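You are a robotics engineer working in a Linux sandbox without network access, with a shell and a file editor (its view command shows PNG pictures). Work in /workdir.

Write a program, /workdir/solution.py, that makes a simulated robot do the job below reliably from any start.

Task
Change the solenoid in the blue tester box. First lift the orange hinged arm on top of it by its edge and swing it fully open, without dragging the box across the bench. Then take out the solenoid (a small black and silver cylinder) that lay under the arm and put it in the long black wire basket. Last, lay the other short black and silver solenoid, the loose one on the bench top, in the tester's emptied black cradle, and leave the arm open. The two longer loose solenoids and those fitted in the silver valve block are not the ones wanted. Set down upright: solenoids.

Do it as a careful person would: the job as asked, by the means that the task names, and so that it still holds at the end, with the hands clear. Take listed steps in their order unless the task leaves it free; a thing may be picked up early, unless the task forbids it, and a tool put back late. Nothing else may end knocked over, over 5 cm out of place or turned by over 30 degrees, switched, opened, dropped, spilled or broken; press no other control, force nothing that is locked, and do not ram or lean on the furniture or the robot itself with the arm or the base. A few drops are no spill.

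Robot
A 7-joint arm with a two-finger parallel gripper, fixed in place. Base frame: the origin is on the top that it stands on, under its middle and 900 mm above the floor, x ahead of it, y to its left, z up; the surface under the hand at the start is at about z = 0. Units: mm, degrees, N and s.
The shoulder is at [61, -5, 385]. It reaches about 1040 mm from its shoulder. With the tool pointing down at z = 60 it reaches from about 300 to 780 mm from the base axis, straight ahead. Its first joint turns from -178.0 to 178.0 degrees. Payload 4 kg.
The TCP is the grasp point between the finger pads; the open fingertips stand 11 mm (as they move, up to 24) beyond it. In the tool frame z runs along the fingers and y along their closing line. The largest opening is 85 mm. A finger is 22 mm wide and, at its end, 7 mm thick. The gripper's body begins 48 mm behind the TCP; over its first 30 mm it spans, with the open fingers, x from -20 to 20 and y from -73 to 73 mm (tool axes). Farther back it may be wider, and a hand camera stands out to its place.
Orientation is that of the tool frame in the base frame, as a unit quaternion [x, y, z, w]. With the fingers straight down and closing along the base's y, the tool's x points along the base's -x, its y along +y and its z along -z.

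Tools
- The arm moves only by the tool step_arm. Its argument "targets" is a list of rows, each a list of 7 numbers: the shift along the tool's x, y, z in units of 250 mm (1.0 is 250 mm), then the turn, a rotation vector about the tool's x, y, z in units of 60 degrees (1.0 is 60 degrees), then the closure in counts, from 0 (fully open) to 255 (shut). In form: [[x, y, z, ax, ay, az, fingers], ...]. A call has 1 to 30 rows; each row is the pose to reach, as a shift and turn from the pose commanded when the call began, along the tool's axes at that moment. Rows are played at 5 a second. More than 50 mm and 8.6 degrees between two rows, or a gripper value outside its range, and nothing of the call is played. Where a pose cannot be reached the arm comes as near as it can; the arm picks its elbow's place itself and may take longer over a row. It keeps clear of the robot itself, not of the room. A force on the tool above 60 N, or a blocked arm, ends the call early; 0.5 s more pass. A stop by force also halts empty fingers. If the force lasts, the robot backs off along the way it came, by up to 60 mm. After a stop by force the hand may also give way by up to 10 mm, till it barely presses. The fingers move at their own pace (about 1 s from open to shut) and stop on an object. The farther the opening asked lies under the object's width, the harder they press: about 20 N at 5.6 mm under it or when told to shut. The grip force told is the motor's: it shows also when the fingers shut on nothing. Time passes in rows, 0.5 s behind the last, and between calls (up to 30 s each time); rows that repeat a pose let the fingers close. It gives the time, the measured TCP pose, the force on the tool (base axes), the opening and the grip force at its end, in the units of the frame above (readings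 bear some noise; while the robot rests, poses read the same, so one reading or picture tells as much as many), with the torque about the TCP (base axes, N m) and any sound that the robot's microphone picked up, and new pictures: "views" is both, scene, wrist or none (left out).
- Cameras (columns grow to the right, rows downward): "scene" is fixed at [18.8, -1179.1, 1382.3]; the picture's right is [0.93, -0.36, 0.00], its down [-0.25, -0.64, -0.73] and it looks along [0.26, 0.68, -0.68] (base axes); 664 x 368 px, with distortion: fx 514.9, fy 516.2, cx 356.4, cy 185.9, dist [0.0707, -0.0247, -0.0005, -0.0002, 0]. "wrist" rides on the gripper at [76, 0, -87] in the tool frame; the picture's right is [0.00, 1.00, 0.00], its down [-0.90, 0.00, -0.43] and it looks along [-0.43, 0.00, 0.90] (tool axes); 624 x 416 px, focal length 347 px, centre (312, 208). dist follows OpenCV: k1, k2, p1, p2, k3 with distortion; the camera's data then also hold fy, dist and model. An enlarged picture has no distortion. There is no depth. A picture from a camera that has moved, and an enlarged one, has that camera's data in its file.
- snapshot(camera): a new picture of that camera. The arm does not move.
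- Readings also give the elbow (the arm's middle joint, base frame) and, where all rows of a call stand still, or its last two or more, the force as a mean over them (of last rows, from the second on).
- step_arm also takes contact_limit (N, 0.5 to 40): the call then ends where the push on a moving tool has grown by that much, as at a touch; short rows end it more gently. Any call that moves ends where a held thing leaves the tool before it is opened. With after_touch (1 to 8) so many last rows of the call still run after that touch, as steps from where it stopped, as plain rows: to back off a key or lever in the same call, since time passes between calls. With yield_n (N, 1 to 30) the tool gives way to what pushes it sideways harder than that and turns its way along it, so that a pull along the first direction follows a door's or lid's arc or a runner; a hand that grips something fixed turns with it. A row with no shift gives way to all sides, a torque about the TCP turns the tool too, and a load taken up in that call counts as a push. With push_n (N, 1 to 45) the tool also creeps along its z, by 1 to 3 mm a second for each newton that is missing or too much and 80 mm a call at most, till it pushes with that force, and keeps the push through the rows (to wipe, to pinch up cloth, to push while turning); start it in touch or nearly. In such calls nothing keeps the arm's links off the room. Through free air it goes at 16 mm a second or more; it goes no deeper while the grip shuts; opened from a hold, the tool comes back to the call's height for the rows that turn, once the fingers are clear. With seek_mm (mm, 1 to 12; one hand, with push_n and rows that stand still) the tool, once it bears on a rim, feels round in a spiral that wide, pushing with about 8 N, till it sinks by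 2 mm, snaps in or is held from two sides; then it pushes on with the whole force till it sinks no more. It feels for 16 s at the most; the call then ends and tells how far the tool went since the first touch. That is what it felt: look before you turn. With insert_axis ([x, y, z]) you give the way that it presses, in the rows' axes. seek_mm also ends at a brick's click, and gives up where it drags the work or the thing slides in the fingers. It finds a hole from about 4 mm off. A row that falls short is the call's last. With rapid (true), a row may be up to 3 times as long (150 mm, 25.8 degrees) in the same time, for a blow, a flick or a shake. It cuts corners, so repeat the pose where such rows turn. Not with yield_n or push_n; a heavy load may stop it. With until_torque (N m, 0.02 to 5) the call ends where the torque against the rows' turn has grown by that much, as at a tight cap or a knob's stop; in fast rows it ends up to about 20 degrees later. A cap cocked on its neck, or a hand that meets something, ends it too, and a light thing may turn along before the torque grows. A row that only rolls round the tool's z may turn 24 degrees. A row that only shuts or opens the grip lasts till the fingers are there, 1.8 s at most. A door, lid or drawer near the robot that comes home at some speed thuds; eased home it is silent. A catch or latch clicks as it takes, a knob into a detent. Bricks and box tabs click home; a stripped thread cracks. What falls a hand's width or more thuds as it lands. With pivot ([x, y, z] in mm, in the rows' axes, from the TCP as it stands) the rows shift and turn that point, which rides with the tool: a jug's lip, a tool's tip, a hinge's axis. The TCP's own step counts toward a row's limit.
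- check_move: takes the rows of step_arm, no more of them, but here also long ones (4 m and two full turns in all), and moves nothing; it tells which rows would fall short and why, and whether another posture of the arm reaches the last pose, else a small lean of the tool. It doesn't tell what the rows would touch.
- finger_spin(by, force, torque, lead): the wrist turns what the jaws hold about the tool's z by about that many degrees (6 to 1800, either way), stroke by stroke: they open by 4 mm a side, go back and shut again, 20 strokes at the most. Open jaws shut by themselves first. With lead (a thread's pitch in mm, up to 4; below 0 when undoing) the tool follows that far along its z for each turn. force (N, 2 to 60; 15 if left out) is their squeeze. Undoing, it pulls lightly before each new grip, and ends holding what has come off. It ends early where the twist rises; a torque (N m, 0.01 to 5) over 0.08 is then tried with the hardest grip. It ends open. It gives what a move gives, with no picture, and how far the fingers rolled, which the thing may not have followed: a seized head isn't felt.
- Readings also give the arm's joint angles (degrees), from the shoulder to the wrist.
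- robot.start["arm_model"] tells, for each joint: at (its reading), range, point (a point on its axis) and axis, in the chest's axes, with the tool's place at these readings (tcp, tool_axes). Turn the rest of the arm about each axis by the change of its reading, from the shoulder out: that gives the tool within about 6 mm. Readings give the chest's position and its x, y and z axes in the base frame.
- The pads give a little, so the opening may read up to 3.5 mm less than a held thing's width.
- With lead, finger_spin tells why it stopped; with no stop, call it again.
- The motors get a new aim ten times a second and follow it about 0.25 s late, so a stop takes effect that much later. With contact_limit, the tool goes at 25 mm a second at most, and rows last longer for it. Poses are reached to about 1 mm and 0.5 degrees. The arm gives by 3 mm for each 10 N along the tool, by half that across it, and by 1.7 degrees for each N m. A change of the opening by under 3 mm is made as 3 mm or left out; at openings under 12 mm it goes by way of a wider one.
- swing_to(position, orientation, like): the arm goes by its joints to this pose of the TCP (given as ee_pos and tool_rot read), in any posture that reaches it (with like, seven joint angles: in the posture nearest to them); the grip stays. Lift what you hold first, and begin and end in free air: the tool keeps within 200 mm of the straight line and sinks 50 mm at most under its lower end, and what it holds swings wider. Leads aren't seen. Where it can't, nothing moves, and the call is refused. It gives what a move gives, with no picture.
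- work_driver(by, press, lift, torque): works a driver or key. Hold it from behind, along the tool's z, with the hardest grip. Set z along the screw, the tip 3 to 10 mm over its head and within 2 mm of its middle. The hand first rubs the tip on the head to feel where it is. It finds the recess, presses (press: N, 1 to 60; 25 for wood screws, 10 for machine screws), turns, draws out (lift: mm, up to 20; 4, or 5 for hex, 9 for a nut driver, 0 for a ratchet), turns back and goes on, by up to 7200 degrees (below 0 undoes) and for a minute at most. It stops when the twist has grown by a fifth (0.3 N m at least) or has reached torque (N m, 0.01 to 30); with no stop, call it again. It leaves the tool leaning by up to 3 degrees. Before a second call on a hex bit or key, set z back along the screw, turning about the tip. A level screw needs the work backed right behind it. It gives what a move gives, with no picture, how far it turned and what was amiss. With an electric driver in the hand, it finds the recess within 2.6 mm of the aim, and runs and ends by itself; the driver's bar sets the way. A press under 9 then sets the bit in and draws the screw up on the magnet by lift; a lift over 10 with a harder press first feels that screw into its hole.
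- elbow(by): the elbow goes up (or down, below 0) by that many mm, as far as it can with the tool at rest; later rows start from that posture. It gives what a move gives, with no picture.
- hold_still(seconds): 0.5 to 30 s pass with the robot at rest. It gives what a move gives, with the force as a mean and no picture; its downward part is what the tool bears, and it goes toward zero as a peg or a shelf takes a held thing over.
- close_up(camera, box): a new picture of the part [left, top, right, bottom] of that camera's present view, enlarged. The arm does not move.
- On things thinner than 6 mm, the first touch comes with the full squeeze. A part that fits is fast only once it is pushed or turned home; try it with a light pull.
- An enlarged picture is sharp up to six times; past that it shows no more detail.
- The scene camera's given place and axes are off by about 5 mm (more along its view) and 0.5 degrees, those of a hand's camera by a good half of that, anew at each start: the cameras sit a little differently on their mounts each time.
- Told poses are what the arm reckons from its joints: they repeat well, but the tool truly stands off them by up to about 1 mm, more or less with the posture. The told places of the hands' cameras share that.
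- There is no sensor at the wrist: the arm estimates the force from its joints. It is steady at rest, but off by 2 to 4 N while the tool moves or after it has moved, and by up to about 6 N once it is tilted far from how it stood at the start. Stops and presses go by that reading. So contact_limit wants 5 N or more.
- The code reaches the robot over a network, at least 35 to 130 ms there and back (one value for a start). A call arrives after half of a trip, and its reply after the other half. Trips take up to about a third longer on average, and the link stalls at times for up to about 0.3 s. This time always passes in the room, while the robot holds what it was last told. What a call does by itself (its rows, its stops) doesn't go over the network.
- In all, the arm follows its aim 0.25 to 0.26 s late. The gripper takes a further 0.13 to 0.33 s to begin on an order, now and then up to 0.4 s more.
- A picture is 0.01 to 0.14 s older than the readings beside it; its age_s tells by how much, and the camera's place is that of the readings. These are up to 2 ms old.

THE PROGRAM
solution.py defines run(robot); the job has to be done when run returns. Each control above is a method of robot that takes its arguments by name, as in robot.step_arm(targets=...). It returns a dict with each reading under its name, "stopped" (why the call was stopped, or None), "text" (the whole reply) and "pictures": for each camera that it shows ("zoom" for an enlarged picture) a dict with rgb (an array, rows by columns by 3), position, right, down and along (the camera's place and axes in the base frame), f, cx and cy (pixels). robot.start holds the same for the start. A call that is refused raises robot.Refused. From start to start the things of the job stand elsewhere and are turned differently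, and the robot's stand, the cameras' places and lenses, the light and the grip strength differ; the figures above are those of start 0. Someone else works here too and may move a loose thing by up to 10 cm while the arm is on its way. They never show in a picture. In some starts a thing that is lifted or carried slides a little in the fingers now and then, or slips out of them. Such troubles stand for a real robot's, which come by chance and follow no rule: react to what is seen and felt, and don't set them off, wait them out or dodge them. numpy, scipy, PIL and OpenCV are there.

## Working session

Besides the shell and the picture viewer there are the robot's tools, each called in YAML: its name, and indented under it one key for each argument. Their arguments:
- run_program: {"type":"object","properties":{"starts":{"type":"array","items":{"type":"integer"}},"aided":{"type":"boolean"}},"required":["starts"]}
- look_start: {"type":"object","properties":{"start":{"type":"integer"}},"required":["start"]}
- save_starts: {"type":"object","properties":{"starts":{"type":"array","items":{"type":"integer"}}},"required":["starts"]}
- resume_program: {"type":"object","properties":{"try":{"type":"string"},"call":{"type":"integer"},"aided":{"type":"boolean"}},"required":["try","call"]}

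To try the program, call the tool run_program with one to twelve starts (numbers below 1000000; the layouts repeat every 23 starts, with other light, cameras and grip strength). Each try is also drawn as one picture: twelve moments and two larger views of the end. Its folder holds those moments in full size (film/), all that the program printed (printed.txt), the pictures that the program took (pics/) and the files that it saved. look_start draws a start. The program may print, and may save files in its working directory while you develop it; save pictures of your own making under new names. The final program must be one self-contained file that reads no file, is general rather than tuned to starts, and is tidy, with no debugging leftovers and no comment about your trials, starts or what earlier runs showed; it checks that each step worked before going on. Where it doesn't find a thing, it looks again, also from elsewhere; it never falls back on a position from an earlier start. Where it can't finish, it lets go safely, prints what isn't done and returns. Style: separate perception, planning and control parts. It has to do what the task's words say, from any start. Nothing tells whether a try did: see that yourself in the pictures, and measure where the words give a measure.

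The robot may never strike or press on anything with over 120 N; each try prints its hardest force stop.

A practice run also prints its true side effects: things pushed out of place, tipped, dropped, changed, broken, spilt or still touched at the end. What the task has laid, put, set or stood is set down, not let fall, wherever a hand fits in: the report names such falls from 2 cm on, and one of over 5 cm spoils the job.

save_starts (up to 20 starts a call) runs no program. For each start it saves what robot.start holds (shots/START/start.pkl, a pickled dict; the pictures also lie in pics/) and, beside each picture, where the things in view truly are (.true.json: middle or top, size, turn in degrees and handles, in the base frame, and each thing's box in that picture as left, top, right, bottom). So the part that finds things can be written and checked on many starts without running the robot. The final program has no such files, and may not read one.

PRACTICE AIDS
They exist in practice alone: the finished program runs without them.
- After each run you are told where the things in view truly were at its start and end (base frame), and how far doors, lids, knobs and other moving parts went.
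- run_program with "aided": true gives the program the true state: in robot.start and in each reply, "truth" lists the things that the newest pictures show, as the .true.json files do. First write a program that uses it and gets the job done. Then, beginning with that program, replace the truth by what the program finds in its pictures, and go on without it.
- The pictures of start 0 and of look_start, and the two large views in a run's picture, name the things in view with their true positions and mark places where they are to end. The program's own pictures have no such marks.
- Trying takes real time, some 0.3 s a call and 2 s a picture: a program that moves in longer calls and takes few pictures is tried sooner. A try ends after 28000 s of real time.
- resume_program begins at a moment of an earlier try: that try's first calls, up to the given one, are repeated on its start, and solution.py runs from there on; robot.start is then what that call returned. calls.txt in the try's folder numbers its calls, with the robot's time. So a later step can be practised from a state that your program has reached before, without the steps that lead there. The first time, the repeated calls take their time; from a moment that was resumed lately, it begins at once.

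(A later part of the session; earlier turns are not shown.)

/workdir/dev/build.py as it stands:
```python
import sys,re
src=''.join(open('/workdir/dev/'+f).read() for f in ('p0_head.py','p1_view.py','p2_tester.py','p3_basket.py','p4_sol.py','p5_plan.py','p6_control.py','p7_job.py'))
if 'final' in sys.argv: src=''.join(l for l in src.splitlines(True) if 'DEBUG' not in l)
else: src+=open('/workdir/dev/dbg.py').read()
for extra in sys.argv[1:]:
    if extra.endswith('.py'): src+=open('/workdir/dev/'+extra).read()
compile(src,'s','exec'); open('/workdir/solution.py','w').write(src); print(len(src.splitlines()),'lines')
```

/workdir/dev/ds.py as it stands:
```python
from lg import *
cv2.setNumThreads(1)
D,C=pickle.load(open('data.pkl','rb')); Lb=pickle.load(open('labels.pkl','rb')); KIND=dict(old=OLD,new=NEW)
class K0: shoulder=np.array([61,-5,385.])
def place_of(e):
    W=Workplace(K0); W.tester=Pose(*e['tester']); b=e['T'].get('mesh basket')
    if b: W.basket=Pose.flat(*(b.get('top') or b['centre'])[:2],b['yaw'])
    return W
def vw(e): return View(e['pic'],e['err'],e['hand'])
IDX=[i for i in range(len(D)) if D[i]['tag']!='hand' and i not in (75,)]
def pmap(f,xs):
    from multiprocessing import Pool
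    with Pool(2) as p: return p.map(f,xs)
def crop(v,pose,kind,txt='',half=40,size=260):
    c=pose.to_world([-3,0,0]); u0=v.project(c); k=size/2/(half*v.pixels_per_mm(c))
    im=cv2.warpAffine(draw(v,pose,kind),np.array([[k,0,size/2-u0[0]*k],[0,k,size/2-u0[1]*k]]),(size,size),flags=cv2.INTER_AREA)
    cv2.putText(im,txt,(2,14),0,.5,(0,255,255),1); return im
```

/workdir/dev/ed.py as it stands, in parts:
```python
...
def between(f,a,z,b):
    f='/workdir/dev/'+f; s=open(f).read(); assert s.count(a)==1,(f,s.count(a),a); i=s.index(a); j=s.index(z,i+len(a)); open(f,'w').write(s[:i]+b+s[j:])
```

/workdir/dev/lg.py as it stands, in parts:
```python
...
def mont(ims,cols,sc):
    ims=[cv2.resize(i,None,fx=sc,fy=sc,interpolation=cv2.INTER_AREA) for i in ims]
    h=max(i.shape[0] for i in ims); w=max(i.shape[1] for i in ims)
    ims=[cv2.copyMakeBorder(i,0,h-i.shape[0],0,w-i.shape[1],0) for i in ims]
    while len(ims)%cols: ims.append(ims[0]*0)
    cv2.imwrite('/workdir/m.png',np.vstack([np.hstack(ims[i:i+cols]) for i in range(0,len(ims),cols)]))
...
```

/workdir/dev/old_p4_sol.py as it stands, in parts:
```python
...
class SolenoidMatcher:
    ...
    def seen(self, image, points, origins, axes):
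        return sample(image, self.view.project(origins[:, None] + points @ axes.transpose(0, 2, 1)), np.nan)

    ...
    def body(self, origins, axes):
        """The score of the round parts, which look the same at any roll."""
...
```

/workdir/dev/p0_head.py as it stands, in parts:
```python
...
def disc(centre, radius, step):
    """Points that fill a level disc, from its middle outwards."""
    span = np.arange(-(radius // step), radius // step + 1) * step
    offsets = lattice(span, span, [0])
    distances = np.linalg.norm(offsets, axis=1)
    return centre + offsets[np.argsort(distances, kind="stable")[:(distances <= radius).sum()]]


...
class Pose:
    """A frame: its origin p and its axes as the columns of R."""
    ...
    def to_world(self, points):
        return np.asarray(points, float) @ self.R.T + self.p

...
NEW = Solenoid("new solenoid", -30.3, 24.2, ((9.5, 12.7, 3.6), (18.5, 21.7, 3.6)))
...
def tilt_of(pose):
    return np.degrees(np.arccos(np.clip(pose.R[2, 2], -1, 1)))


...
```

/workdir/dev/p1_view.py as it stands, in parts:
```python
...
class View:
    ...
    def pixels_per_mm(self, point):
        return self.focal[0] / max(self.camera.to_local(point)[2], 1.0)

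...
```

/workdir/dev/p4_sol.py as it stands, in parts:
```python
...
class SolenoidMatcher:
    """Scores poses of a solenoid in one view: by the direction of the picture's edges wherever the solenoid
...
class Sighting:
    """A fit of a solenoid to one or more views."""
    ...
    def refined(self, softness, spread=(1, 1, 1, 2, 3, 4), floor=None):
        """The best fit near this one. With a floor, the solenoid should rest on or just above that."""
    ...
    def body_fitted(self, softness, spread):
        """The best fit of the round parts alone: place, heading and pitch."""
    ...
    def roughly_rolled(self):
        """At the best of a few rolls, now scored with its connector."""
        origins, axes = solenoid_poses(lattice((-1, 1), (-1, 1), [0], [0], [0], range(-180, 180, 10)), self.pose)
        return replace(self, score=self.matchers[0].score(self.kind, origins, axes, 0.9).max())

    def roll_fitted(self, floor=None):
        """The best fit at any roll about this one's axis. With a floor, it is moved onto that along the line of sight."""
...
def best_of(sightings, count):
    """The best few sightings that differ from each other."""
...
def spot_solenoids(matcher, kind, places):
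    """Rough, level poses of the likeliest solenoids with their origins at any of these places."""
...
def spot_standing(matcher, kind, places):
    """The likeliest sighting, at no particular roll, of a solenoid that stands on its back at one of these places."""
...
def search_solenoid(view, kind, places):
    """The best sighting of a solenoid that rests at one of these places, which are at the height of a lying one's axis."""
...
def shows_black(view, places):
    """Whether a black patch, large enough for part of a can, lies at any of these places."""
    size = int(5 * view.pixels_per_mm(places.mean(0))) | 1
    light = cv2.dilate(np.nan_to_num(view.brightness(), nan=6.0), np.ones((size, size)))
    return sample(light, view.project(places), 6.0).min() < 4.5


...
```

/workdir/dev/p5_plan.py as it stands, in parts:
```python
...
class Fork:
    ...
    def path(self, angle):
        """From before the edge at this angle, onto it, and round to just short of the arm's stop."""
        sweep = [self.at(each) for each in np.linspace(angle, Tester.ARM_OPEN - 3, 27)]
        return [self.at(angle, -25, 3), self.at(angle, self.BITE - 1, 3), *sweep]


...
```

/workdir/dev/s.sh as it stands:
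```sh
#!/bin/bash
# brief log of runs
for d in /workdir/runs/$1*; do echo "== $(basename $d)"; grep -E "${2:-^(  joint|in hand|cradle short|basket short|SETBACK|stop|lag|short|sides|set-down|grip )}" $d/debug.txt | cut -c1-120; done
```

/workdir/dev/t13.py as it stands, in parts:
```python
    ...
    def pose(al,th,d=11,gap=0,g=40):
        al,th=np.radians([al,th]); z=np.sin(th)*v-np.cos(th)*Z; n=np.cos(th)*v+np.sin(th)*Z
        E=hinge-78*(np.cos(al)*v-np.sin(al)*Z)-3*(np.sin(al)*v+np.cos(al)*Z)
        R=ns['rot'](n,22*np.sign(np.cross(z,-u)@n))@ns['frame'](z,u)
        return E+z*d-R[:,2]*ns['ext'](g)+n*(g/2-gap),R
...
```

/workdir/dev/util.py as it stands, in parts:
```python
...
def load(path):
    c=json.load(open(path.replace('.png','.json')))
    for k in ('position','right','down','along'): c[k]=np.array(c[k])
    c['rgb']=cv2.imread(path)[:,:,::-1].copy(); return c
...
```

```bash
cd /workdir/dev; diff p4_sol.bak p4_sol.py; cat bench.py mkbench.py bshow.py t46.py fuzz.py dbg.py res.py
```

```text
109c109
<         """Without the connector, the score is the same at any roll."""
---
>         """Without the connector, the score is the same at any roll, and copper counts anywhere round the can's front."""
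137,138c137,139
<             score += 3 * (in_sight * (sample(copper, self.pixels(contacts, origins, axes)) - 0.15)).sum(1)
<         return score
---
>             return score + 3 * (in_sight * (sample(copper, self.pixels(contacts, origins, axes)) - 0.15)).sum(1)
>         anywhere_round = (heading(np.arange(-100, 101, 20))[:, ::-1] * 17 - 2 * X) @ facing
>         return score + 8 * sample(copper, self.pixels(anywhere_round, origins, axes)).max(1)
177a179,183
>     def roughly_rolled(self):
>         """At the best of a few rolls, now scored with its connector."""
>         origins, axes = solenoid_poses(lattice((-1, 1), (-1, 1), [0], [0], [0], range(-180, 180, 10)), self.pose)
>         return replace(self, score=self.matchers[0].score(self.kind, origins, axes, 0.9).max())
> 
260c266
<     bodies = best_of([Sighting(kind, pose, 0.0, (matcher,)).body_fitted(0.9, (2.5, 2.5, 0, 7, 14))
---
>     bodies = best_of([Sighting(kind, pose, 0.0, (matcher,)).body_fitted(0.9, (2.5, 2.5, 0, 7, 14)).roughly_rolled()
262,263c268,269
<     bodies = [body.body_fitted(0.6, (0.8, 0.8, 2, 2.5, 6)) for body in bodies]
<     bodies = best_of(bodies + [spot_standing(matcher, kind, places)], 2)
---
>     bodies = [body.body_fitted(0.6, (0.8, 0.8, 2, 2.5, 6)) for body in bodies] + [spot_standing(matcher, kind, places)]
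>     bodies = best_of([body.roughly_rolled() for body in bodies], 2)
from lg import *
import multiprocessing as mp
pos,neg=pickle.load(open('/tmp/bench.pkl','rb'))
def view(c):
    p=dict(c['pic']); p['rgb']=cv2.imdecode(p['rgb'],1); return View(p,c['err'],c['hand'])
def one(c):
    k=OLD if c['kind']=='old' else NEW; t=time.time(); s=search_solenoid(view(c),k,c['places'])
    mid=s.pose.to_world(k.middle)
    return np.linalg.norm((mid-c['t']['centre'])[:2]),abs(tilt_of(s.pose)-c['t']['tilt']),s.score,time.time()-t,s.pose.p,s.pose.R
if __name__=='__main__':
    with mp.Pool(2) as P: R=P.map(one,pos+neg,4)
    pickle.dump(R,open(f'/tmp/bench_{sys.argv[1]}.pkl','wb')); A=np.array([r[:4] for r in R]); a,b=A[:len(pos)],A[len(pos):]
    tol=np.array([8 if c['cam']=='wrist' else 22 for c in pos]); ok=(a[:,0]<tol)&(a[:,2]>26)
    print('pos',len(pos),'found',ok.sum(),'tilt ok',(ok&(a[:,1]<20)).sum(),'wrong>26',((a[:,0]>=tol)&(a[:,2]>26)).sum(),'| neg',len(neg),'>26',(b[:,2]>26).sum(),'>33',(b[:,2]>33).sum(),'max',b[:,2].max().round(1),'t',A[:,3].mean().round(2))
    if len(sys.argv)>2:
        for i in np.where(~ok)[0]: c=pos[i]; print(i,c['run'],c['n'],c['cam'],c['kind'],'basket'*c['basket'],c['t']['centre'],c['t']['tilt'],a[i,:3])
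from lg import *
import os
pos,neg=[],[]
for d in sorted(glob.glob('/workdir/runs/0*')):
    run=os.path.basename(d)
    if int(run[:3])<14 or run[:3]=='020' or not os.path.exists(d+'/log.pkl') or os.path.getsize(d+'/log.pkl')>8e8: continue
    try: L=Log(run); L.tester
    except Exception as e: continue
    if not any(c['T'] for c in L.calls.values()): continue
    W=Workplace(None); W.tester=L.tester
    for n,m in L.find('basket fit')[:1]:
        p=m.replace('[',' ').replace(']',' ').split(); W.basket=Pose.flat(float(p[2]),float(p[3]),float(p[5]))
    for n,m in L.find('fit '):
        p=m.replace('[',' ').replace(']',' ').split()
        if p[1] not in('wrist','scene') or p[2] not in('old','new'): continue
        name='spare solenoid' if p[2]=='old' else 'lock-up solenoid'; rad=float(p[3]); c=L.calls[n]
        now={t['name']:t for t in c['o'].get('truth') or []}; t=now.get(name) or c['T'].get(name)
        if t is None: continue
        v=L.view(n); mid=v.on_level(v.size/2-.5,W.resting(np.array(list(map(float,p[4:7]))))[2])
        dist=np.linalg.norm((mid-t['centre'])[:2]); other=c['T'].get('lock-up solenoid' if p[2]=='old' else 'spare solenoid')
        case=dict(run=run,n=n,kind=p[2],rad=rad,places=W.resting(disc(mid,rad,3)),t=t,pic=list(c['pics'].values())[0],err=L.err if p[1]=='wrist' else np.zeros(6),hand=v.hand,cam=p[1],basket=bool(W.in_basket(np.array(t['centre']))))
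        if dist<rad-3: pos.append(case)
        elif dist>rad+50 and (other is None or np.linalg.norm((mid-other['centre'])[:2])>rad+50): neg.append(case)
rng=np.random.default_rng(0); print(len(pos),len(neg)); neg=[neg[i] for i in rng.permutation(len(neg))[:200]]
pickle.dump((pos,neg),open('/tmp/bench.pkl','wb'))
from bench import *
R=pickle.load(open(f'/tmp/bench_{sys.argv[1]}.pkl','rb')); C=pos+neg
ids=[int(a) for a in sys.argv[2:] if a!='neg']+([i for i in sorted(range(len(pos),len(C)),key=lambda i:-R[i][2])[:3]] if 'neg' in sys.argv else [])
ims=[]
for i in ids:
    v=view(C[i]); im=draw(v,Pose(*R[i][4:]),OLD if C[i]['kind']=='old' else NEW,f'{i} {C[i]["kind"]} {R[i][2]:.0f}'); ims.append(im[40:376,112:512]); cv2.putText(ims[-1],f'{i} {C[i]["kind"]} {R[i][2]:.0f}',(4,22),0,.7,(0,255,255),2)
mont(ims,3,1)
from bench import *
for i in map(int,sys.argv[1:]):
    c=pos[i]; k=OLD if c['kind']=='old' else NEW; v=view(c); m=SolenoidMatcher(v,c['places'].mean(0)); t=c['t']
    near=lambda p: np.linalg.norm((p.to_world(k.middle)-t['centre'])[:2])<7 and abs(wrap(p.yaw-t['yaw'],360 if t['tilt']<20 else 180))<20
    P=spot_solenoids(m,k,c['places']); B=[Sighting(k,p,0,(m,)).body_fitted(0.9,(2.5,2.5,0,7,14)) for p in P]; Rr=[b.roughly_rolled() for b in B]
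    print(i,t['centre'],t['yaw'],t['tilt'],'coarse',[j for j,p in enumerate(P) if near(p)],'body',' '.join(f"{'*'*int(near(b.pose))}{b.score:.0f}/{r.score:.0f}" for b,r in zip(B,Rr)))

_play0=Arm.play; _job0=_run
def _run(robot):
    rng=np.random.default_rng(int(abs(robot.start['ee_pos'][0]*10+robot.start['ee_pos'][2]*1000))); job=Job(robot); left={OLD:2,NEW:3}
    def play(self,poses,**options):
        if self.held_width is not None and not options and len(poses)>=9 and left[job.taken]>0 and rng.random()<0.8:
            k=int(rng.integers(1,len(poses)-3))
            if not job.place.in_basket(poses[min(k+2,len(poses)-1)].p):
                left[job.taken]-=1; here=self.tool; wide=Hand.counts(self.opening+12)
                rows=[[*(here.to_local(p.p)/250).tolist(),*(Rotation.from_matrix(here.R.T@p.R).as_rotvec(degrees=True)/60).tolist(),self.closure if i<k else wide] for i,p in enumerate(poses[:k+5])]
                self.reading=self.robot.step_arm(targets=rows,views='none'); self.closure=wide; self.held_width=None
                DEBUG('TESTDROP',job.taken.name,self.tool.p)
                raise Dropped('test drop')
        return _play0(self,poses,**options)
    Arm.play=play
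    job.run()


import pickle as _pk, time as _tm
_L=[]; _T={}
def _f(a):
    if isinstance(a,(float,np.floating)): return f'{a:.2f}' if abs(a)<10 else f'{a:.1f}'
    if isinstance(a,(np.ndarray,list)): return '['+' '.join(f'{x:.1f}' for x in np.ravel(a))+']'
    return str(a)
def DEBUG(*a):
    s=' '.join(_f(x) for x in a); _L.append(dict(msg=s)); open('debug.txt','a').write(s+'\n')
class _Spy:
    def __init__(s,r): s._r=r; s.start=r.start; s.Refused=r.Refused; s.n=0; s.keep('start',{},r.start)
    def keep(s,name,kw,o):
        _L.append(dict(name=name,n=s.n,kw=kw,o={k:v for k,v in o.items() if k!='pictures'},pics={k:{kk:(cv2.imencode('.png',vv)[1] if kk=='rgb' else vv) for kk,vv in p.items()} for k,p in (o.get('pictures') or {}).items()}))
        for t in o.get('truth') or []:
            if t['name'] in('spare solenoid','lock-up solenoid'):
                c=np.array(t['centre']); old=_T.get(t['name'])
                if old is None or np.linalg.norm(old[0]-c)>1.5 or abs(old[1]-t['tilt'])>2: DEBUG('   truth',t['name'][:5],c,t['yaw'],'tilt',t['tilt'],t['foot_top_z']); _T[t['name']]=(c,t['tilt'])
    def __getattr__(s,name):
        def f(**kw):
            if s.n>900: raise SystemExit('call budget')
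            o=getattr(s._r,name)(**kw); s.n+=1
            if name in('snapshot','close_up'): DEBUG(f'  #{s.n} t={o.get("time_s")}',name,kw['camera'])
            s.keep(name,kw,o); return o
        return f
_run=run
def run(robot):
    try: _run(_Spy(robot))
    finally: _pk.dump(_L,open('log.pkl','wb'))

def _run(robot, RUN='023_start137', N=183, FIRST=2, HINT=dict(new=[425,217,220.])):
    L=_pk.load(open(f'/workdir/runs/{RUN}/log.pkl','rb')); first=[l for l in L if l.get('name')=='start'][0]
    start=dict(first['o']); start['pictures']={k:{**p,'rgb':cv2.imdecode(p['rgb'],1)} for k,p in first['pics'].items()}
    now=robot.start; robot.start=start; job=Job(robot); job.arm.reading=now
    for l in L:
        if l.get('n',0)>N: break
        p=l.get('msg','').replace('[',' ').replace(']',' ').split()
        if p[:1]==['tester']: job.place.tester=Pose.flat(*map(float,p[1:4])); job.arm.camera_error=np.array(list(map(float,p[4:10])))
        if p[:2]==['basket','fit']: job.place.basket=job.place.near_end_first(Pose.flat(float(p[2]),float(p[3]),float(p[5])))
    job.basket_in_doubt=False; job.steps=job.steps[FIRST:]
    for k,v in HINT.items(): job.last_seen[NEW if k=='new' else OLD]=np.array(v)
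    job.run()
```

```bash
cd /workdir/dev; cat ed.py; cat > /tmp/e.py <<'E'
import sys; sys.path.insert(0,'/workdir/dev')
from ed import *
f='p4_sol.py'
between(f,'    def roughly_rolled(self):','    def roll_fitted(self','')
between(f,'def search_solenoid(view, kind, places):','def shows_black(','''def search_solenoid(view, kind, places):
    """The best sighting of a solenoid that rests at one of these places, which are at the height of a lying one's axis."""
    matcher = SolenoidMatcher(view, places.mean(0))
    floor_under = lambda seen: places[np.argmin(np.linalg.norm(places - seen.pose.p, axis=1)), 2] - kind.RADIUS
    rough = [Sighting(kind, pose, 0.0, (matcher,)) for pose in spot_solenoids(matcher, kind, places)]
    bodies = best_of([seen.body_fitted(0.9, (2.5, 2.5, 0, 7, 14)) for seen in rough], 5)
    bodies = [body.body_fitted(0.6, (0.8, 0.8, 2, 2.5, 6)) for body in bodies] + [spot_standing(matcher, kind, places)]
    upright = best_of([seen.refined(0.9, (2.5, 2.5, 0, 7, 0, 5)) for seen in rough[:8]], 1)
    return best_of([body.roll_fitted(floor_under(body)) for body in best_of(bodies, 2)]
                   + [seen.refined(0.6, floor=floor_under(seen)).refined(0.4, floor=floor_under(seen)) for seen in upright], 1)[0]


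''')
E
python /tmp/e.py && sed -n 252,280p p4_sol.py && python build.py && export OMP_NUM_THREADS=1 OPENBLAS_NUM_THREADS=1 && time python bench.py v2 v
```

```text
def sub(f,a,b):
    f='/workdir/dev/'+f; s=open(f).read(); assert s.count(a)==1,(f,s.count(a),a); open(f,'w').write(s.replace(a,b))
def between(f,a,z,b):
    f='/workdir/dev/'+f; s=open(f).read(); assert s.count(a)==1,(f,s.count(a),a); i=s.index(a); j=s.index(z,i+len(a)); open(f,'w').write(s[:i]+b+s[j:])
        scores = matcher.score(kind, *solenoid_poses(rows, WORLD), softness, False)
        return Sighting(kind, Pose(places[np.argmax(scores)], turn(Y, -90)), scores.max(), (matcher,))

    return best(disc(best(places - UP * (kind.RADIUS + kind.back), 1.6).pose.p, 4, 0.8), 0.6)


def search_solenoid(view, kind, places):
    """The best sighting of a solenoid that rests at one of these places, which are at the height of a lying one's axis."""
    matcher = SolenoidMatcher(view, places.mean(0))
    floor_under = lambda seen: places[np.argmin(np.linalg.norm(places - seen.pose.p, axis=1)), 2] - kind.RADIUS
    rough = [Sighting(kind, pose, 0.0, (matcher,)) for pose in spot_solenoids(matcher, kind, places)]
    bodies = best_of([seen.body_fitted(0.9, (2.5, 2.5, 0, 7, 14)) for seen in rough], 5)
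    bodies = [body.body_fitted(0.6, (0.8, 0.8, 2, 2.5, 6)) for body in bodies] + [spot_standing(matcher, kind, places)]
    upright = best_of([seen.refined(0.9, (2.5, 2.5, 0, 7, 0, 5)) for seen in rough[:8]], 1)
    return best_of([body.roll_fitted(floor_under(body)) for body in best_of(bodies, 2)]
                   + [seen.refined(0.6, floor=floor_under(seen)).refined(0.4, floor=floor_under(seen)) for seen in upright], 1)[0]


def shows_black(view, places):
    """Whether a black patch, large enough for part of a can, lies at any of these places."""
    size = int(5 * view.pixels_per_mm(places.mean(0))) | 1
    light = cv2.dilate(np.nan_to_num(view.brightness(), nan=6.0), np.ones((size, size)))
    return sample(light, view.project(places), 6.0).min() < 4.5


def small_things(view, level):
    """Places at this level where a lone, partly black thing of about a can's size lies, likeliest first."""
    span = np.arange(-960, 961, 3.0)
    places = lattice(span, span, [level])
2055 lines
pos 242 found 231 tilt ok 219 wrong>26 3 | neg 200 >26 17 >33 2 max 43.1 t 1.38
143 018_start3 92 wrist new  [487.0, -144.0, 25.0] 108 [12.4 35.5 28.4]
145 018_start3 100 wrist new  [487.0, -144.0, 25.0] 108 [ 8.9  3.6 51.8]
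200 025_start2 71 wrist old  [505.0, 109.0, 94.0] 103 [ 4.3 31.7 23.2]
201 025_start2 124 wrist old  [505.0, 109.0, 94.0] 103 [42.7 14.2 25.2]
217 025_start9 56 wrist old  [555.0, 102.0, 102.0] 132 [46.1 34.2 33.8]
218 025_start9 84 wrist old  [555.0, 102.0, 102.0] 132 [31.9 54.1 19. ]
231 025_start9 519 wrist new  [474.0, 30.0, 15.0] 164 [ 2.4 14.  19.5]
232 025_start9 524 wrist new  [474.0, 30.0, 15.0] 164 [77.7 10.2 21.5]
235 025_start9 602 wrist new  [474.0, 30.0, 15.0] 164 [24.3 45.6 15.5]
236 025_start9 603 wrist new  [474.0, 30.0, 15.0] 164 [22.8 89.  14.8]
237 025_start9 735 wrist new  [469.0, 20.0, 27.0] 90 [ 5.9  1.1 25.3]
real	5m6.253s
user	9m49.053s
sys	0m13.128s
```

```bash
cd /workdir/dev; export OMP_NUM_THREADS=1; cat > t47.py <<'E'
from bench import *
R=pickle.load(open(f'/tmp/bench_{sys.argv[1]}.pkl','rb')); C=pos+neg
for i in sorted(range(len(pos),len(C)),key=lambda i:-R[i][2])[:18]:
    p=Pose(*R[i][4:]); print(i,C[i]['run'],C[i]['n'],C[i]['cam'],C[i]['kind'],p.p.round(),round(tilt_of(p)),round(R[i][2],1))
print('basket positives')
for i,c in enumerate(pos):
    if c['basket']: p=Pose(*R[i][4:]); print(i,c['run'],c['n'],c['cam'],'true tilt',c['t']['tilt'],'fit',round(tilt_of(p)),np.round(R[i][:3],1),end=' | ' if i%2 else '\n')
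E
python t47.py v2; python bshow.py v2 143 145 217 neg
```

```text
263 025_start0 241 scene old [ 782. -488.   12.] 2 43.1
353 025_start0 175 scene old [ 782. -488.   12.] 2 43.0
351 025_start2 233 wrist old [604.  74.  24.] 52 30.5
331 025_start9 291 wrist old [509. 118.  99.] 137 29.7
411 025_start12 449 wrist new [602. 128.  12.] 70 29.3
269 025_start4 50 wrist old [776.  15.  15.] 44 29.3
317 025_start4 58 wrist old [777.  15.  15.] 53 27.7
395 025_start9 319 wrist old [593. 110.  94.] 151 27.5
273 025_start9 525 wrist new [597.  76.  99.] 173 27.1
319 025_start8 131 wrist old [474.  83.  98.] 145 26.9
326 025_start9 318 wrist old [594. 198.  17.] 104 26.9
274 025_start9 289 wrist old [586. 242.  18.] 72 26.8
410 025_start12 409 wrist new [544. 167.  17.] 125 26.8
414 025_start13 94 wrist new [700.  64.  21.] 121 26.7
335 025_start12 364 wrist new [548. 204.  17.] 127 26.7
304 025_start9 721 wrist new [669. 133.  13.] 69 26.6
244 025_start9 552 wrist new [573. 270.  18.] 139 26.5
277 025_start9 65 wrist old [696. 132.  18.] 102 25.6
basket positives
1 015_start0 52 wrist true tilt 0 fit 0 [ 0.5  0.4 43. ] | 9 015_start10 63 wrist true tilt 0 fit 0 [ 2.   0.4 47.9] | 17 015_start3 52 wrist true tilt 0 fit 1 [ 3.7  1.  44.1] | 23 015_start7 69 wrist true tilt 0 fit 1 [ 3.5  1.  48. ] | 30 016_start1 50 wrist true tilt 0 fit 1 [ 1.2  1.1 42.7]
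38 016_start13 51 wrist true tilt 0 fit 2 [ 2.2  1.6 40.9]
43 016_start2 52 wrist true tilt 0 fit 1 [ 1.3  0.9 41.2] | 48 016_start4 54 wrist true tilt 0 fit 5 [ 2.3  5.3 36. ]
52 016_start7 55 wrist true tilt 0 fit 1 [ 2.2  0.7 46.8]
57 016_start8 58 wrist true tilt 0 fit 0 [ 1.5  0.3 43. ] | 62 017_start0 54 wrist true tilt 0 fit 1 [ 1.2  0.8 38.1]
63 017_start0 56 wrist true tilt 0 fit 1 [ 1.1  1.3 39.8] | 64 017_start0 57 wrist true tilt 0 fit 1 [ 1.3  0.8 40.7]
77 017_start10 201 wrist true tilt 30 fit 29 [ 1.4  0.7 41.9] | 83 017_start11 56 wrist true tilt 0 fit 1 [ 1.1  0.6 42.3] | 87 017_start14 59 wrist true tilt 0 fit 2 [ 1.8  2.1 44.5] | 92 017_start16 52 wrist true tilt 0 fit 1 [ 1.5  0.9 39.7]
97 017_start18 50 wrist true tilt 0 fit 0 [ 0.8  0.3 36.8] | 103 017_start19 51 wrist true tilt 0 fit 2 [ 1.8  2.1 42.9] | 110 017_start6 94 wrist true tilt 0 fit 1 [ 0.9  1.  44.3]
114 018_start11 57 wrist true tilt 0 fit 1 [ 1.1  1.1 41.6]
119 018_start16 56 wrist true tilt 0 fit 1 [ 2.7  1.2 42. ] | 129 018_start17 52 wrist true tilt 0 fit 0 [ 1.4  0.5 46. ] | 134 018_start19 52 wrist true tilt 0 fit 1 [ 0.7  0.6 47.4]
139 018_start3 55 wrist true tilt 0 fit 0 [ 1.7  0.5 43.8] | 151 018_start33 55 wrist true tilt 0 fit 1 [ 0.8  0.8 42.5] | 157 025_start0 57 wrist true tilt 0 fit 1 [ 0.8  1.2 33.8] | 158 025_start0 71 wrist true tilt 0 fit 5 [ 2.7  5.4 33.9]
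159 025_start0 75 wrist true tilt 0 fit 2 [ 0.8  1.9 35.3] | 160 025_start0 84 wrist true tilt 0 fit 6 [ 2.6  5.7 34.8]
161 025_start0 97 wrist true tilt 0 fit 1 [ 0.3  1.3 40.8] | 162 025_start0 100 wrist true tilt 0 fit 2 [ 0.8  2.  33.3]
163 025_start0 137 wrist true tilt 0 fit 2 [ 0.9  1.7 35.1] | 164 025_start0 141 wrist true tilt 0 fit 5 [ 2.7  5.4 34. ]
165 025_start0 151 wrist true tilt 0 fit 2 [ 1.   1.7 35.1] | 166 025_start0 164 wrist true tilt 0 fit 1 [ 0.5  1.3 38.7]
167 025_start0 166 wrist true tilt 0 fit 2 [ 1.2  1.9 35.5] | 174 025_start12 280 wrist true tilt 0 fit 1 [ 1.8  1.3 38.3]
191 025_start13 51 wrist true tilt 0 fit 2 [ 2.7  2.3 36.3] | 207 025_start5 53 wrist true tilt 0 fit 3 [ 0.7  2.7 37.1] | 226 025_start9 463 wrist true tilt 0 fit 6 [ 0.5  5.8 34.4]
```

View /workdir/m.png

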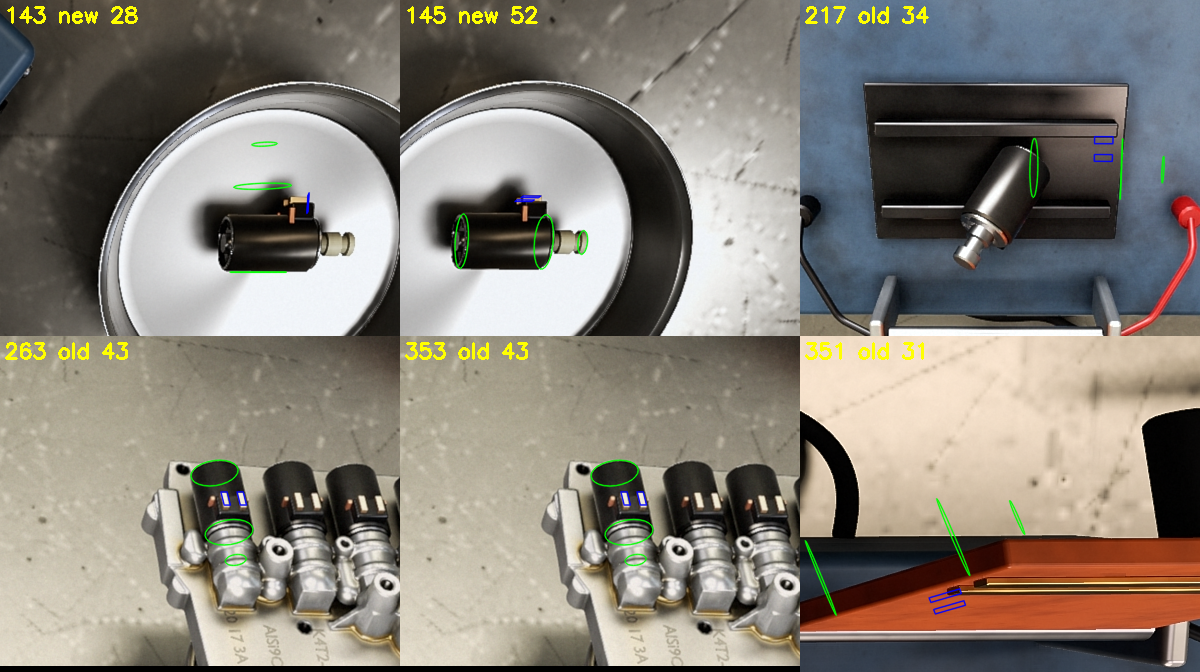

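```bash
cd /workdir/dev; cat mkdata.py x_collect.py t26.py lg.py; cat /workdir/shots/0/pics/*wrist.true.json | head -c 1500; ls /workdir/shots/0/pics /workdir/runs | tr '\n' ' '
```

```text
from lg import *
D=[]; C=[]
for f in sorted(glob.glob('/workdir/runs/014_*/log.pkl')):
    L=Log(f.split('/')[-2])
    for n,m in L.find('DATA'):
        w=m.split()
        if w[1]=='survey': continue
        v=L.view(n); e=dict(run=L.name,n=n,pic=v.picture,err=L.err if v.hand else np.zeros(6),hand=v.hand,tag=w[1],tester=(L.tester.p,L.tester.R),T=L.calls[n]['T'])
        if w[1]=='cand': e['point']=np.array(m[m.index('[')+1:-1].split(),float); C.append(e)
        else: e['kind']='old' if w[2]=='spare' else 'new'; e['t']=L.calls[n]['T']['spare solenoid' if w[2]=='spare' else 'lock-up solenoid']; D.append(e)
pickle.dump((D,C),open('data.pkl','wb')); print(len(D),len(C))
H=[e for e in D if e['tag']=='hover']; print(len(H)); print(H[3]['t'])
def crop(e):
    v=View(e['pic'],e['err']); c=np.array(e['t']['centre']); u=v.project(c); h=38*v.pixels_per_mm(c)
    M=np.array([[110/h,0,110-u[0]*110/h],[0,110/h,110-u[1]*110/h]]); im=cv2.warpAffine(v.rgb[:,:,::-1],M,(220,220),flags=cv2.INTER_AREA)
    cv2.putText(im,f"{D.index(e) if 0 else [id(x) for x in D].index(id(e))} t{e['t']['tilt']} z{c[2]:.0f}",(2,14),0,.5,(0,255,255),1); return im
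mont([crop(e) for e in H if e['t']['tilt']>3 or e['t']['centre'][2] not in (94,95,16)][:42],7,1)


def _run(robot):
    job=Job(robot); arm,place,finder=job.arm,job.place,job.finder
    rng=np.random.default_rng(int(abs(robot.start['ee_pos'][0]*1000+robot.start['pictures']['scene']['f']*77)))
    def truth(name):
        for l in reversed(_L):
            for t in (l.get('o') or {}).get('truth') or []:
                if t['name']==name: return t
    NAME={OLD:'spare solenoid',NEW:'lock-up solenoid'}
    v=arm.look('scene')
    for p in small_things(v,12)[:6]: arm.close_up('scene',p,59); DEBUG('DATA cand',p)
    job.open_tester(); finder.measure_basket()
    for pose in place.survey_poses()[:3]:
        arm.travel(pose); v=arm.look('wrist'); DEBUG('DATA survey')
        for p in small_things(v,12)[:4]: arm.close_up('wrist',p,59); DEBUG('DATA cand',p)
    def shoot(kind,tag):
        c=np.array(truth(NAME[kind])['centre']); arm.close_up('wrist',c+np.append(rng.uniform(-8,8,2),0),50); DEBUG('DATA',tag,NAME[kind][:5])
    def see(kind,hint):
        arm.rise(250); arm.set_opening(85)
        arm.travel(place.view_of(hint,arm.mount)); arm.look('scene'); arm.look('wrist')
        c=np.array(truth(NAME[kind])['centre'])
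        if c[2]<-20 or place.arm.radius(c)>1000: return None
        arm.travel(place.view_of(c,arm.mount)); shoot(kind,'hover'); return truth(NAME[kind])
    def cycle(kind,hint,targets):
        for target,height in targets:
            t=see(kind,hint)
            if t is None: return
            c=np.array(t['centre']); c[2]-=3.5*np.cos(np.radians(t['tilt'])); R=turn(UP,t['yaw']); hint=c
            if place.in_basket(c): return
            pose=Pose(c-R[:,0]*kind.middle[0],R); grip=Grip.by_ends(kind)
            opts=[(abs(lean)+rng.uniform(0,30),pose*grip.held(side,lean).inverse(),grip.held(side,lean)) for side in (1,-1) for lean in (-20,-10,0,10,20)]
            opts=[o for o in sorted(opts,key=lambda o:o[0]) if place.admits(o[1],grip)]
            if not opts: DEBUG('no grasp'); return
            _,tool,held=opts[0]
            try:
                arm.set_opening(grip.opening+6); arm.travel(tool.moved(UP*50)); shoot(kind,'pre')
                arm.move([tool.moved(UP*25)],20); arm.feel([tool]); arm.grip(grip.width); arm.move([tool.moved(UP*50)],12)
                shoot(kind,'hand')
                for _ in range(50):
                    yaw=place.tester.yaw-90+rng.uniform(-12,12) if place.over_tester(target) else place.arm.bearing(target)+rng.uniform(-130,130)
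                    goal=Pose(target+UP*(height+32),pointing_down(yaw)).turned(Y,rng.uniform(-35,35)).turned(X,rng.uniform(-8,8))
                    if place.arm.reaches(goal) and place.hand_is_clear(goal,70): break
                else: goal=arm.tool
                hint=goal.p
                arm.travel(goal); arm.set_opening(grip.opening+6)
            except Setback as e: DEBUG('setback',e); hint=arm.tool.p; arm.set_opening(70)
        see(kind,hint)
    T=place.tester; lock=np.array(truth(NAME[NEW])['centre'])*[1,1,0]
    cr=lambda: (T.to_world([rng.uniform(-15,15),rng.uniform(-8,8),79]),rng.uniform(15,70))
    bench=lambda: (np.array([rng.uniform(380,520),rng.uniform(-400,-300),0]),rng.uniform(25,90))
    B=place.basket; bk=lambda: (B.to_world([rng.uniform(-130,-100),0,0]),rng.uniform(160,175))
    try: cycle(OLD,T.p,[cr(),cr(),bench(),cr(),(T.to_world([rng.uniform(-70,70),-45,79]),20),bk()])
    except Setback as e: DEBUG('setback',e)
    dish=truth('steel parts dish')
    try: cycle(NEW,lock,[bench(),bench(),cr(),cr(),(np.array(dish['centre'])*[1,1,0],70) if dish and rng.random()<.5 else bk()])
    except Setback as e: DEBUG('setback',e)
from ds import *
def f(i):
    e=C[i]; v=vw(e); t0=time.time(); q,s=search_solenoid(v,NEW,e['point'],24)
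    if q is None: return (None,None,0,999,999,e['hand'] is not None,v.pixels_per_mm(e['point']))
    t=e['T']['lock-up solenoid']; c=np.array(t['centre'])
    return q.p,q.R,s,np.linalg.norm((q.to_world(NEW.middle)-c)[:2]),np.linalg.norm((e['point']-c)[:2]),e['hand'] is not None,v.pixels_per_mm(e['point'])
if __name__=='__main__':
    R=pmap(f,range(len(C))); pickle.dump(R,open('cres.pkl','wb'))
    for w in (0,1):
        print('wrist',w,'pos',[(i,round(r[2]),round(r[3]),round(r[6],1)) for i,r in enumerate(R) if r[5]==w and r[4]<35])
        print('neg',sorted([(round(r[2]),i) for i,r in enumerate(R) if r[5]==w and r[4]>=35])[::-1][:20])
    o=sorted([i for i,r in enumerate(R) if r[0] is not None and r[4]>=35],key=lambda i:-R[i][2])[:12]+[i for i,r in enumerate(R) if r[0] is not None and r[4]<35][:12]
    mont([crop(vw(C[i]),Pose(*R[i][:2]),NEW,f'{i} s{R[i][2]:.0f}',50) for i in o],6,1)
import pickle,sys,glob,warnings,time,json
warnings.simplefilter('ignore')
DEBUG=lambda *a: None
exec(''.join(open('/workdir/dev/'+f).read() for f in ('p0_head.py','p1_view.py','p2_tester.py','p3_basket.py','p4_sol.py','p5_plan.py')))
np.set_printoptions(suppress=True,linewidth=200,precision=1)
class Log:
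    def __init__(s,run):
        s.name=run; s.L=pickle.load(open(f'/workdir/runs/{run}/log.pkl','rb')); s.err=np.zeros(6); s.calls={}; s.msgs={}; T={}; last=0
        for l in s.L:
            if 'msg' in l:
                m=l['msg']; s.msgs.setdefault(last,[]).append(m)
                if m.startswith('tester ['):
                    p=m.replace('[',' ').replace(']',' ').split(); s.tester=Pose.flat(*map(float,p[1:4])); s.err=np.array(list(map(float,p[4:10])))
            else:
                T={**T,**{t['name']:t for t in l['o'].get('truth') or []}}; l['T']=T; s.calls[l['n']]=l; last=l['n']
    def tool(s,n): o=s.calls[n]['o']; return Pose(np.array(o['ee_pos']),Rotation.from_quat(o['tool_rot']).as_matrix())
    def view(s,n):
        l=s.calls[n]; p=dict(list(l['pics'].values())[0]); p['rgb']=cv2.imdecode(p['rgb'],1)
        if l['kw'].get('camera')!='wrist': return View(p)
        k=max(k for k in s.calls if k<=n and 'ee_pos' in s.calls[k]['o'])
        return View(p,s.err,[s.tool(k).to_world(corners(b)) for b in Hand.fingers(s.calls[k]['o']['grip_width'])])
    def find(s,prefix): return [(n,m) for n,ms in s.msgs.items() for m in ms if m.startswith(prefix)]
def draw(v,pose,kind,txt='',im=None):
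    im=np.ascontiguousarray(v.rgb[:,:,::-1]) if im is None else im
    if pose is not None:
      A=np.linspace(0,2*np.pi,25)
      for x,r in ((kind.back,12),(kind.FRONT,12),(kind.tip,5.2)):
        cv2.polylines(im,[(v.project(pose.to_world(np.c_[A*0+x,r*np.cos(A),r*np.sin(A)]))*16).astype(np.int32)],False,(0,255,0),1,16,4)
      for s in (-1,1): cv2.polylines(im,[(v.project(pose.to_world([[-5,s*4.1-1.6,19.2],[2.7,s*4.1-1.6,19.2],[2.7,s*4.1+1.6,19.2],[-5,s*4.1+1.6,19.2]]))*16).astype(np.int32)],True,(255,0,0),1,16,4)
    cv2.putText(im,txt,(4,22),0,.7,(0,255,255),2); return im
def mont(ims,cols,sc):
    ims=[cv2.resize(i,None,fx=sc,fy=sc,interpolation=cv2.INTER_AREA) for i in ims]
    h=max(i.shape[0] for i in ims); w=max(i.shape[1] for i in ims)
    ims=[cv2.copyMakeBorder(i,0,h-i.shape[0],0,w-i.shape[1],0) for i in ims]
    while len(ims)%cols: ims.append(ims[0]*0)
    cv2.imwrite('/workdir/m.png',np.vstack([np.hstack(ims[i:i+cols]) for i in range(0,len(ims),cols)]))
if __name__=='__main__':
    ims=[]
    for a in sys.argv[3:]:
        run,ns=a.split(':'); L=Log(run)
        for n in ns.split(','): ims.append(draw(L.view(int(n)),None,None,f'{run[9:]} #{n}'))
    mont(ims,int(sys.argv[1]),float(sys.argv[2]))
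{"time_s": 0.0, "things": [{"name": "probe arm", "centre": [455.0, 215.0, 115.0], "handles": [[432.0, 192.0, 133.0]], "moves": "turns", "axis": [-0.71, 0.71, 0.0], "pivot": [484.0, 244.0, 113.0], "now": 0.1, "shut_open": [-9.0, 106.0], "box": [250, 114, 345, 205]}, {"name": "spare solenoid", "centre": [444.0, 192.0, 94.0], "size": [51.0, 24.0, 31.0], "yaw": -45.0, "tilt": 0, "foot_top_z": [79.0, 110.0]}, {"name": "mesh basket", "top": [802.0, -19.0, 5.0], "size": [340.0, 82.0], "yaw": 173.0}, {"name": "lock-up solenoid", "centre": [335.0, -179.0, 16.0], "size": [54.0, 24.0, 31.0], "yaw": -96.0, "tilt": 0, "foot_top_z": [0.0, 31.0], "box": [0, 45, 42, 66]}, {"name": "tester cradle", "top": [438.0, 198.0, 79.0], "size": [96.0, 30.0], "yaw": -45.0}, {"name": "solenoid tester", "centre": [438.0, 198.0, 60.0], "size": [220.0, 160.0, 119.0], "yaw": -45.0, "tilt": 0, "foot_top_z": [0.0, 119.0], "box": [191, 32, 381, 224]}, {"name": "solenoid tester plug", "centre": [617.0, 434.0, 200.0], "size": [36.0, 40.0, 43.0], "yaw": -45.0, "tilt": 90, "foot_top_z": [180.0, 220.0]}, {"name": "bath lid", "centre": [205.0, 502.0, 205.0], "size": [276.0, 186.0, 44.0], "yaw": -45.0, "tilt": 0, "foot_top_z": [183.0, 227.0], "box": [481, 0, 624, 99]}, {"name": "ultrasonic bath plug", "centre": [419.0, 632.0, 270.0], "size": [36.0, 40.0, 43.0], "yaw": -45.0, "tilt": 90, "foot_top_z": [250.0, 290.0]}]}/workdir/runs: 003_start4 004_start4 005_start4 006_start7 007_start1 007_start2 007_start3 007_start4 008_start1 008_start2 008_start3 008_start4 009_start21 009_start22 009_start6 009_start8 010_start0 011_start10 011_start11 011_start12 011_start5 011_start7 011_start9 012_start10 012_start12 012_start7 013_start0 013_start1 013_start3 014_start24 014_start25 014_start27 014_start28 014_start32 014_start35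 014_start38 014_start45 015_start0 015_start10 015_start3 015_start7 016_start1 016_start13 016_start2 016_start4 016_start7 016_start8 017_start0 017_start10 017_start11 017_start14 017_start16 017_start18 017_start19 017_start6 018_start11 018_start16 018_start17 018_start19 018_start3 018_start33 019_start101 019_start104 019_start107 019_start112 019_start113 019_start114 019_start97 019_start98 020_start101 021_start107 022_start116 022_start117 022_start118 022_start119 022_start121 022_start122 022_start123 022_start126 022_start129 022_start130 023_start122 023_start131 023_start132 023_start133 023_start134 023_start135 023_start136 023_start137 023_start138 023_start139 024_start137 025_start0 025_start12 025_start13 025_start2 025_start4 025_start5 025_start8 025_start9  /workdir/shots/0/pics: 000_scene.json 000_scene.png 000_scene.true.json 000_wrist.json 000_wrist.png 000_wrist.true.json 
```

```bash
cd /workdir/dev; dev=1; ./s.sh 025_start0 'fit|sides|SETB|kinds' | sed -n 1,80p | cut -c1-110 | grep -n -A6 -B1 '78[0-9].[0-9] -48'
```

```text
(no output)
```

```bash
cd /workdir/dev; cat s.sh; grep -v '^  #' ../runs/025_start0/debug.txt | cut -c1-100 | grep -n -A4 -E '78[0-9]\.[0-9] -48' | head -30; python - <<'E'
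import json,glob
t=json.load(open('/workdir/shots/0/pics/000_scene.true.json'))
for x in t['things']: print(x['name'],x.get('centre') or x.get('top'),x.get('size'),x.get('yaw'))
E
```

```text
#!/bin/bash
# brief log of runs
for d in /workdir/runs/$1*; do echo "== $(basename $d)"; grep -E "${2:-^(  joint|in hand|cradle short|basket short|SETBACK|stop|lag|short|sides|set-down|grip )}" $d/debug.txt | cut -c1-120; done
131:fit scene old 24 [782.1 -488.4 12.7] -110.8 1.62 -0.24 42.8
132-kinds 40.5 43.1
133-fit wrist old 35 [760.8 -508.1 20.0] 64.3 9.70 168.1 14.8
134-fit wrist old 24 [635.7 -144.0 19.1] 41.7 19.3 177.8 14.2
135-fit wrist old 24 [612.6 -186.8 19.9] -176.3 12.2 -158.7 11.3
--
150:fit scene old 24 [782.1 -488.3 12.4] -110.5 3.14 -0.82 42.4
151-kinds 40.0 42.4
152-fit wrist old 35 [799.3 -501.0 19.3] 38.7 -1.90 -179.3 13.5
153-fit wrist old 24 [509.8 -442.0 17.9] -133.1 -0.69 -137.8 18.1
154-fit wrist old 24 [138.4 -306.2 20.7] 131.1 -19.2 174.3 17.1
--
170:fit scene old 24 [782.2 -488.3 12.3] -110.4 3.04 -0.04 43.5
171-kinds 40.8 43.7
172-fit wrist old 35 [786.0 -520.3 20.0] 63.5 9.33 162.9 16.4
173-fit wrist old 24 [-106.7 -259.4 18.6] 114.7 26.6 -150.0 11.7
174-fit wrist old 24 [75.2 -250.2 20.8] 50.1 50.5 -160.8 12.6
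--
186:fit scene old 24 [782.3 -488.1 12.2] -110.7 1.58 -0.36 43.0
187-kinds 40.8 43.1
188-fit wrist old 35 [785.4 -519.9 19.9] 62.9 9.57 -171.3 16.3
189-fit wrist old 24 [130.1 284.4 19.7] -31.9 13.3 172.6 13.7
190-fit wrist old 24 [346.8 67.9 25.2] 104.7 -31.6 -167.2 13.2
--
221:fit scene old 24 [782.1 -488.4 12.3] -110.6 3.58 -0.16 43.6
222-kinds 40.7 43.7
223-fit wrist old 35 [785.0 -519.6 20.0] 63.7 9.44 164.4 15.6
probe arm [455.0, 215.0, 115.0] None None
spare solenoid [444.0, 192.0, 94.0] [51.0, 24.0, 31.0] -45.0
mesh basket [802.0, -19.0, 5.0] [340.0, 82.0] 173.0
lock-up solenoid [335.0, -179.0, 16.0] [54.0, 24.0, 31.0] -96.0
tester cradle [438.0, 198.0, 79.0] [96.0, 30.0] -45.0
solenoid tester [438.0, 198.0, 60.0] [220.0, 160.0, 119.0] -45.0
solenoid tester plug [617.0, 434.0, 200.0] [36.0, 40.0, 43.0] -45.0
bath lid [205.0, 502.0, 205.0] [276.0, 186.0, 44.0] -45.0
ultrasonic bath plug [419.0, 632.0, 270.0] [36.0, 40.0, 43.0] -45.0
```

View /workdir/start0/pics/000_scene.png

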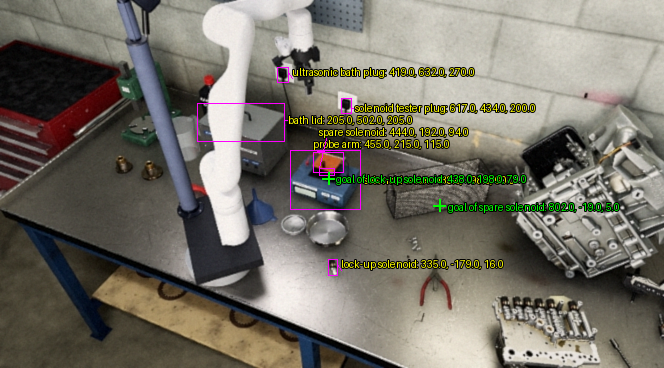

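```bash
cd /workdir/dev; export OMP_NUM_THREADS=1 OPENBLAS_NUM_THREADS=1; cat ds.py | head -20; cat > t48.py <<'E'
from ds import *
def f(i):
    e=C[i]; v=vw(e); s=search_solenoid(v,NEW,disc(e['point'],24,3))
    t=e['T']['lock-up solenoid']; c=np.array(t['centre'])
    return s.pose.p,s.pose.R,s.score,np.linalg.norm((s.pose.to_world(NEW.middle)-c)[:2]),np.linalg.norm((e['point']-c)[:2]),e['hand'] is not None,v.pixels_per_mm(e['point'])
if __name__=='__main__':
    R=pmap(f,range(len(C))); pickle.dump(R,open('cres.pkl','wb'))
    for w in (0,1):
        print('wrist',w,'pos',[(i,round(r[2]),round(r[3])) for i,r in enumerate(R) if r[5]==w and r[4]<35])
        print('neg',sorted([(round(r[2]),i) for i,r in enumerate(R) if r[5]==w and r[4]>=35])[::-1][:12])
    o=sorted([i for i,r in enumerate(R) if r[0] is not None and r[4]>=35],key=lambda i:-R[i][2])[:12]
    mont([crop(vw(C[i]),Pose(*R[i][:2]),NEW,f'{i} s{R[i][2]:.0f} {"w" if R[i][5] else "s"} r{np.hypot(*R[i][0][:2]):.0f}',50) for i in o],6,1)
E
time python t48.py
```

```text
from lg import *
cv2.setNumThreads(1)
D,C=pickle.load(open('data.pkl','rb')); Lb=pickle.load(open('labels.pkl','rb')); KIND=dict(old=OLD,new=NEW)
class K0: shoulder=np.array([61,-5,385.])
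def place_of(e):
    W=Workplace(K0); W.tester=Pose(*e['tester']); b=e['T'].get('mesh basket')
    if b: W.basket=Pose.flat(*(b.get('top') or b['centre'])[:2],b['yaw'])
    return W
def vw(e): return View(e['pic'],e['err'],e['hand'])
IDX=[i for i in range(len(D)) if D[i]['tag']!='hand' and i not in (75,)]
def pmap(f,xs):
    from multiprocessing import Pool
    with Pool(2) as p: return p.map(f,xs)
def crop(v,pose,kind,txt='',half=40,size=260):
    c=pose.to_world([-3,0,0]); u0=v.project(c); k=size/2/(half*v.pixels_per_mm(c))
    im=cv2.warpAffine(draw(v,pose,kind),np.array([[k,0,size/2-u0[0]*k],[0,k,size/2-u0[1]*k]]),(size,size),flags=cv2.INTER_AREA)
    cv2.putText(im,txt,(2,14),0,.5,(0,255,255),1); return im
wrist 0 pos [(18, 56, 7), (38, 57, 4), (42, 57, 16), (61, 51, 25), (78, 51, 9), (114, 47, 2)]
neg [(31, 116), (27, 101), (24, 63), (24, 47), (24, 20), (23, 97), (22, 118), (22, 115), (22, 82), (22, 5), (21, 96), (21, 21)]
wrist 1 pos [(10, 61, 1), (14, 62, 2), (28, 50, 3), (54, 59, 4), (66, 49, 3), (70, 60, 1), (74, 24, 5), (88, 56, 5), (106, 35, 3), (110, 59, 1), (121, 50, 5)]
neg [(30, 112), (26, 55), (25, 102), (24, 85), (24, 52), (23, 6), (21, 113), (21, 12), (20, 122), (20, 53), (20, 32), (19, 94)]
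real	1m53.858s
user	3m18.118s
sys	0m5.214s
```

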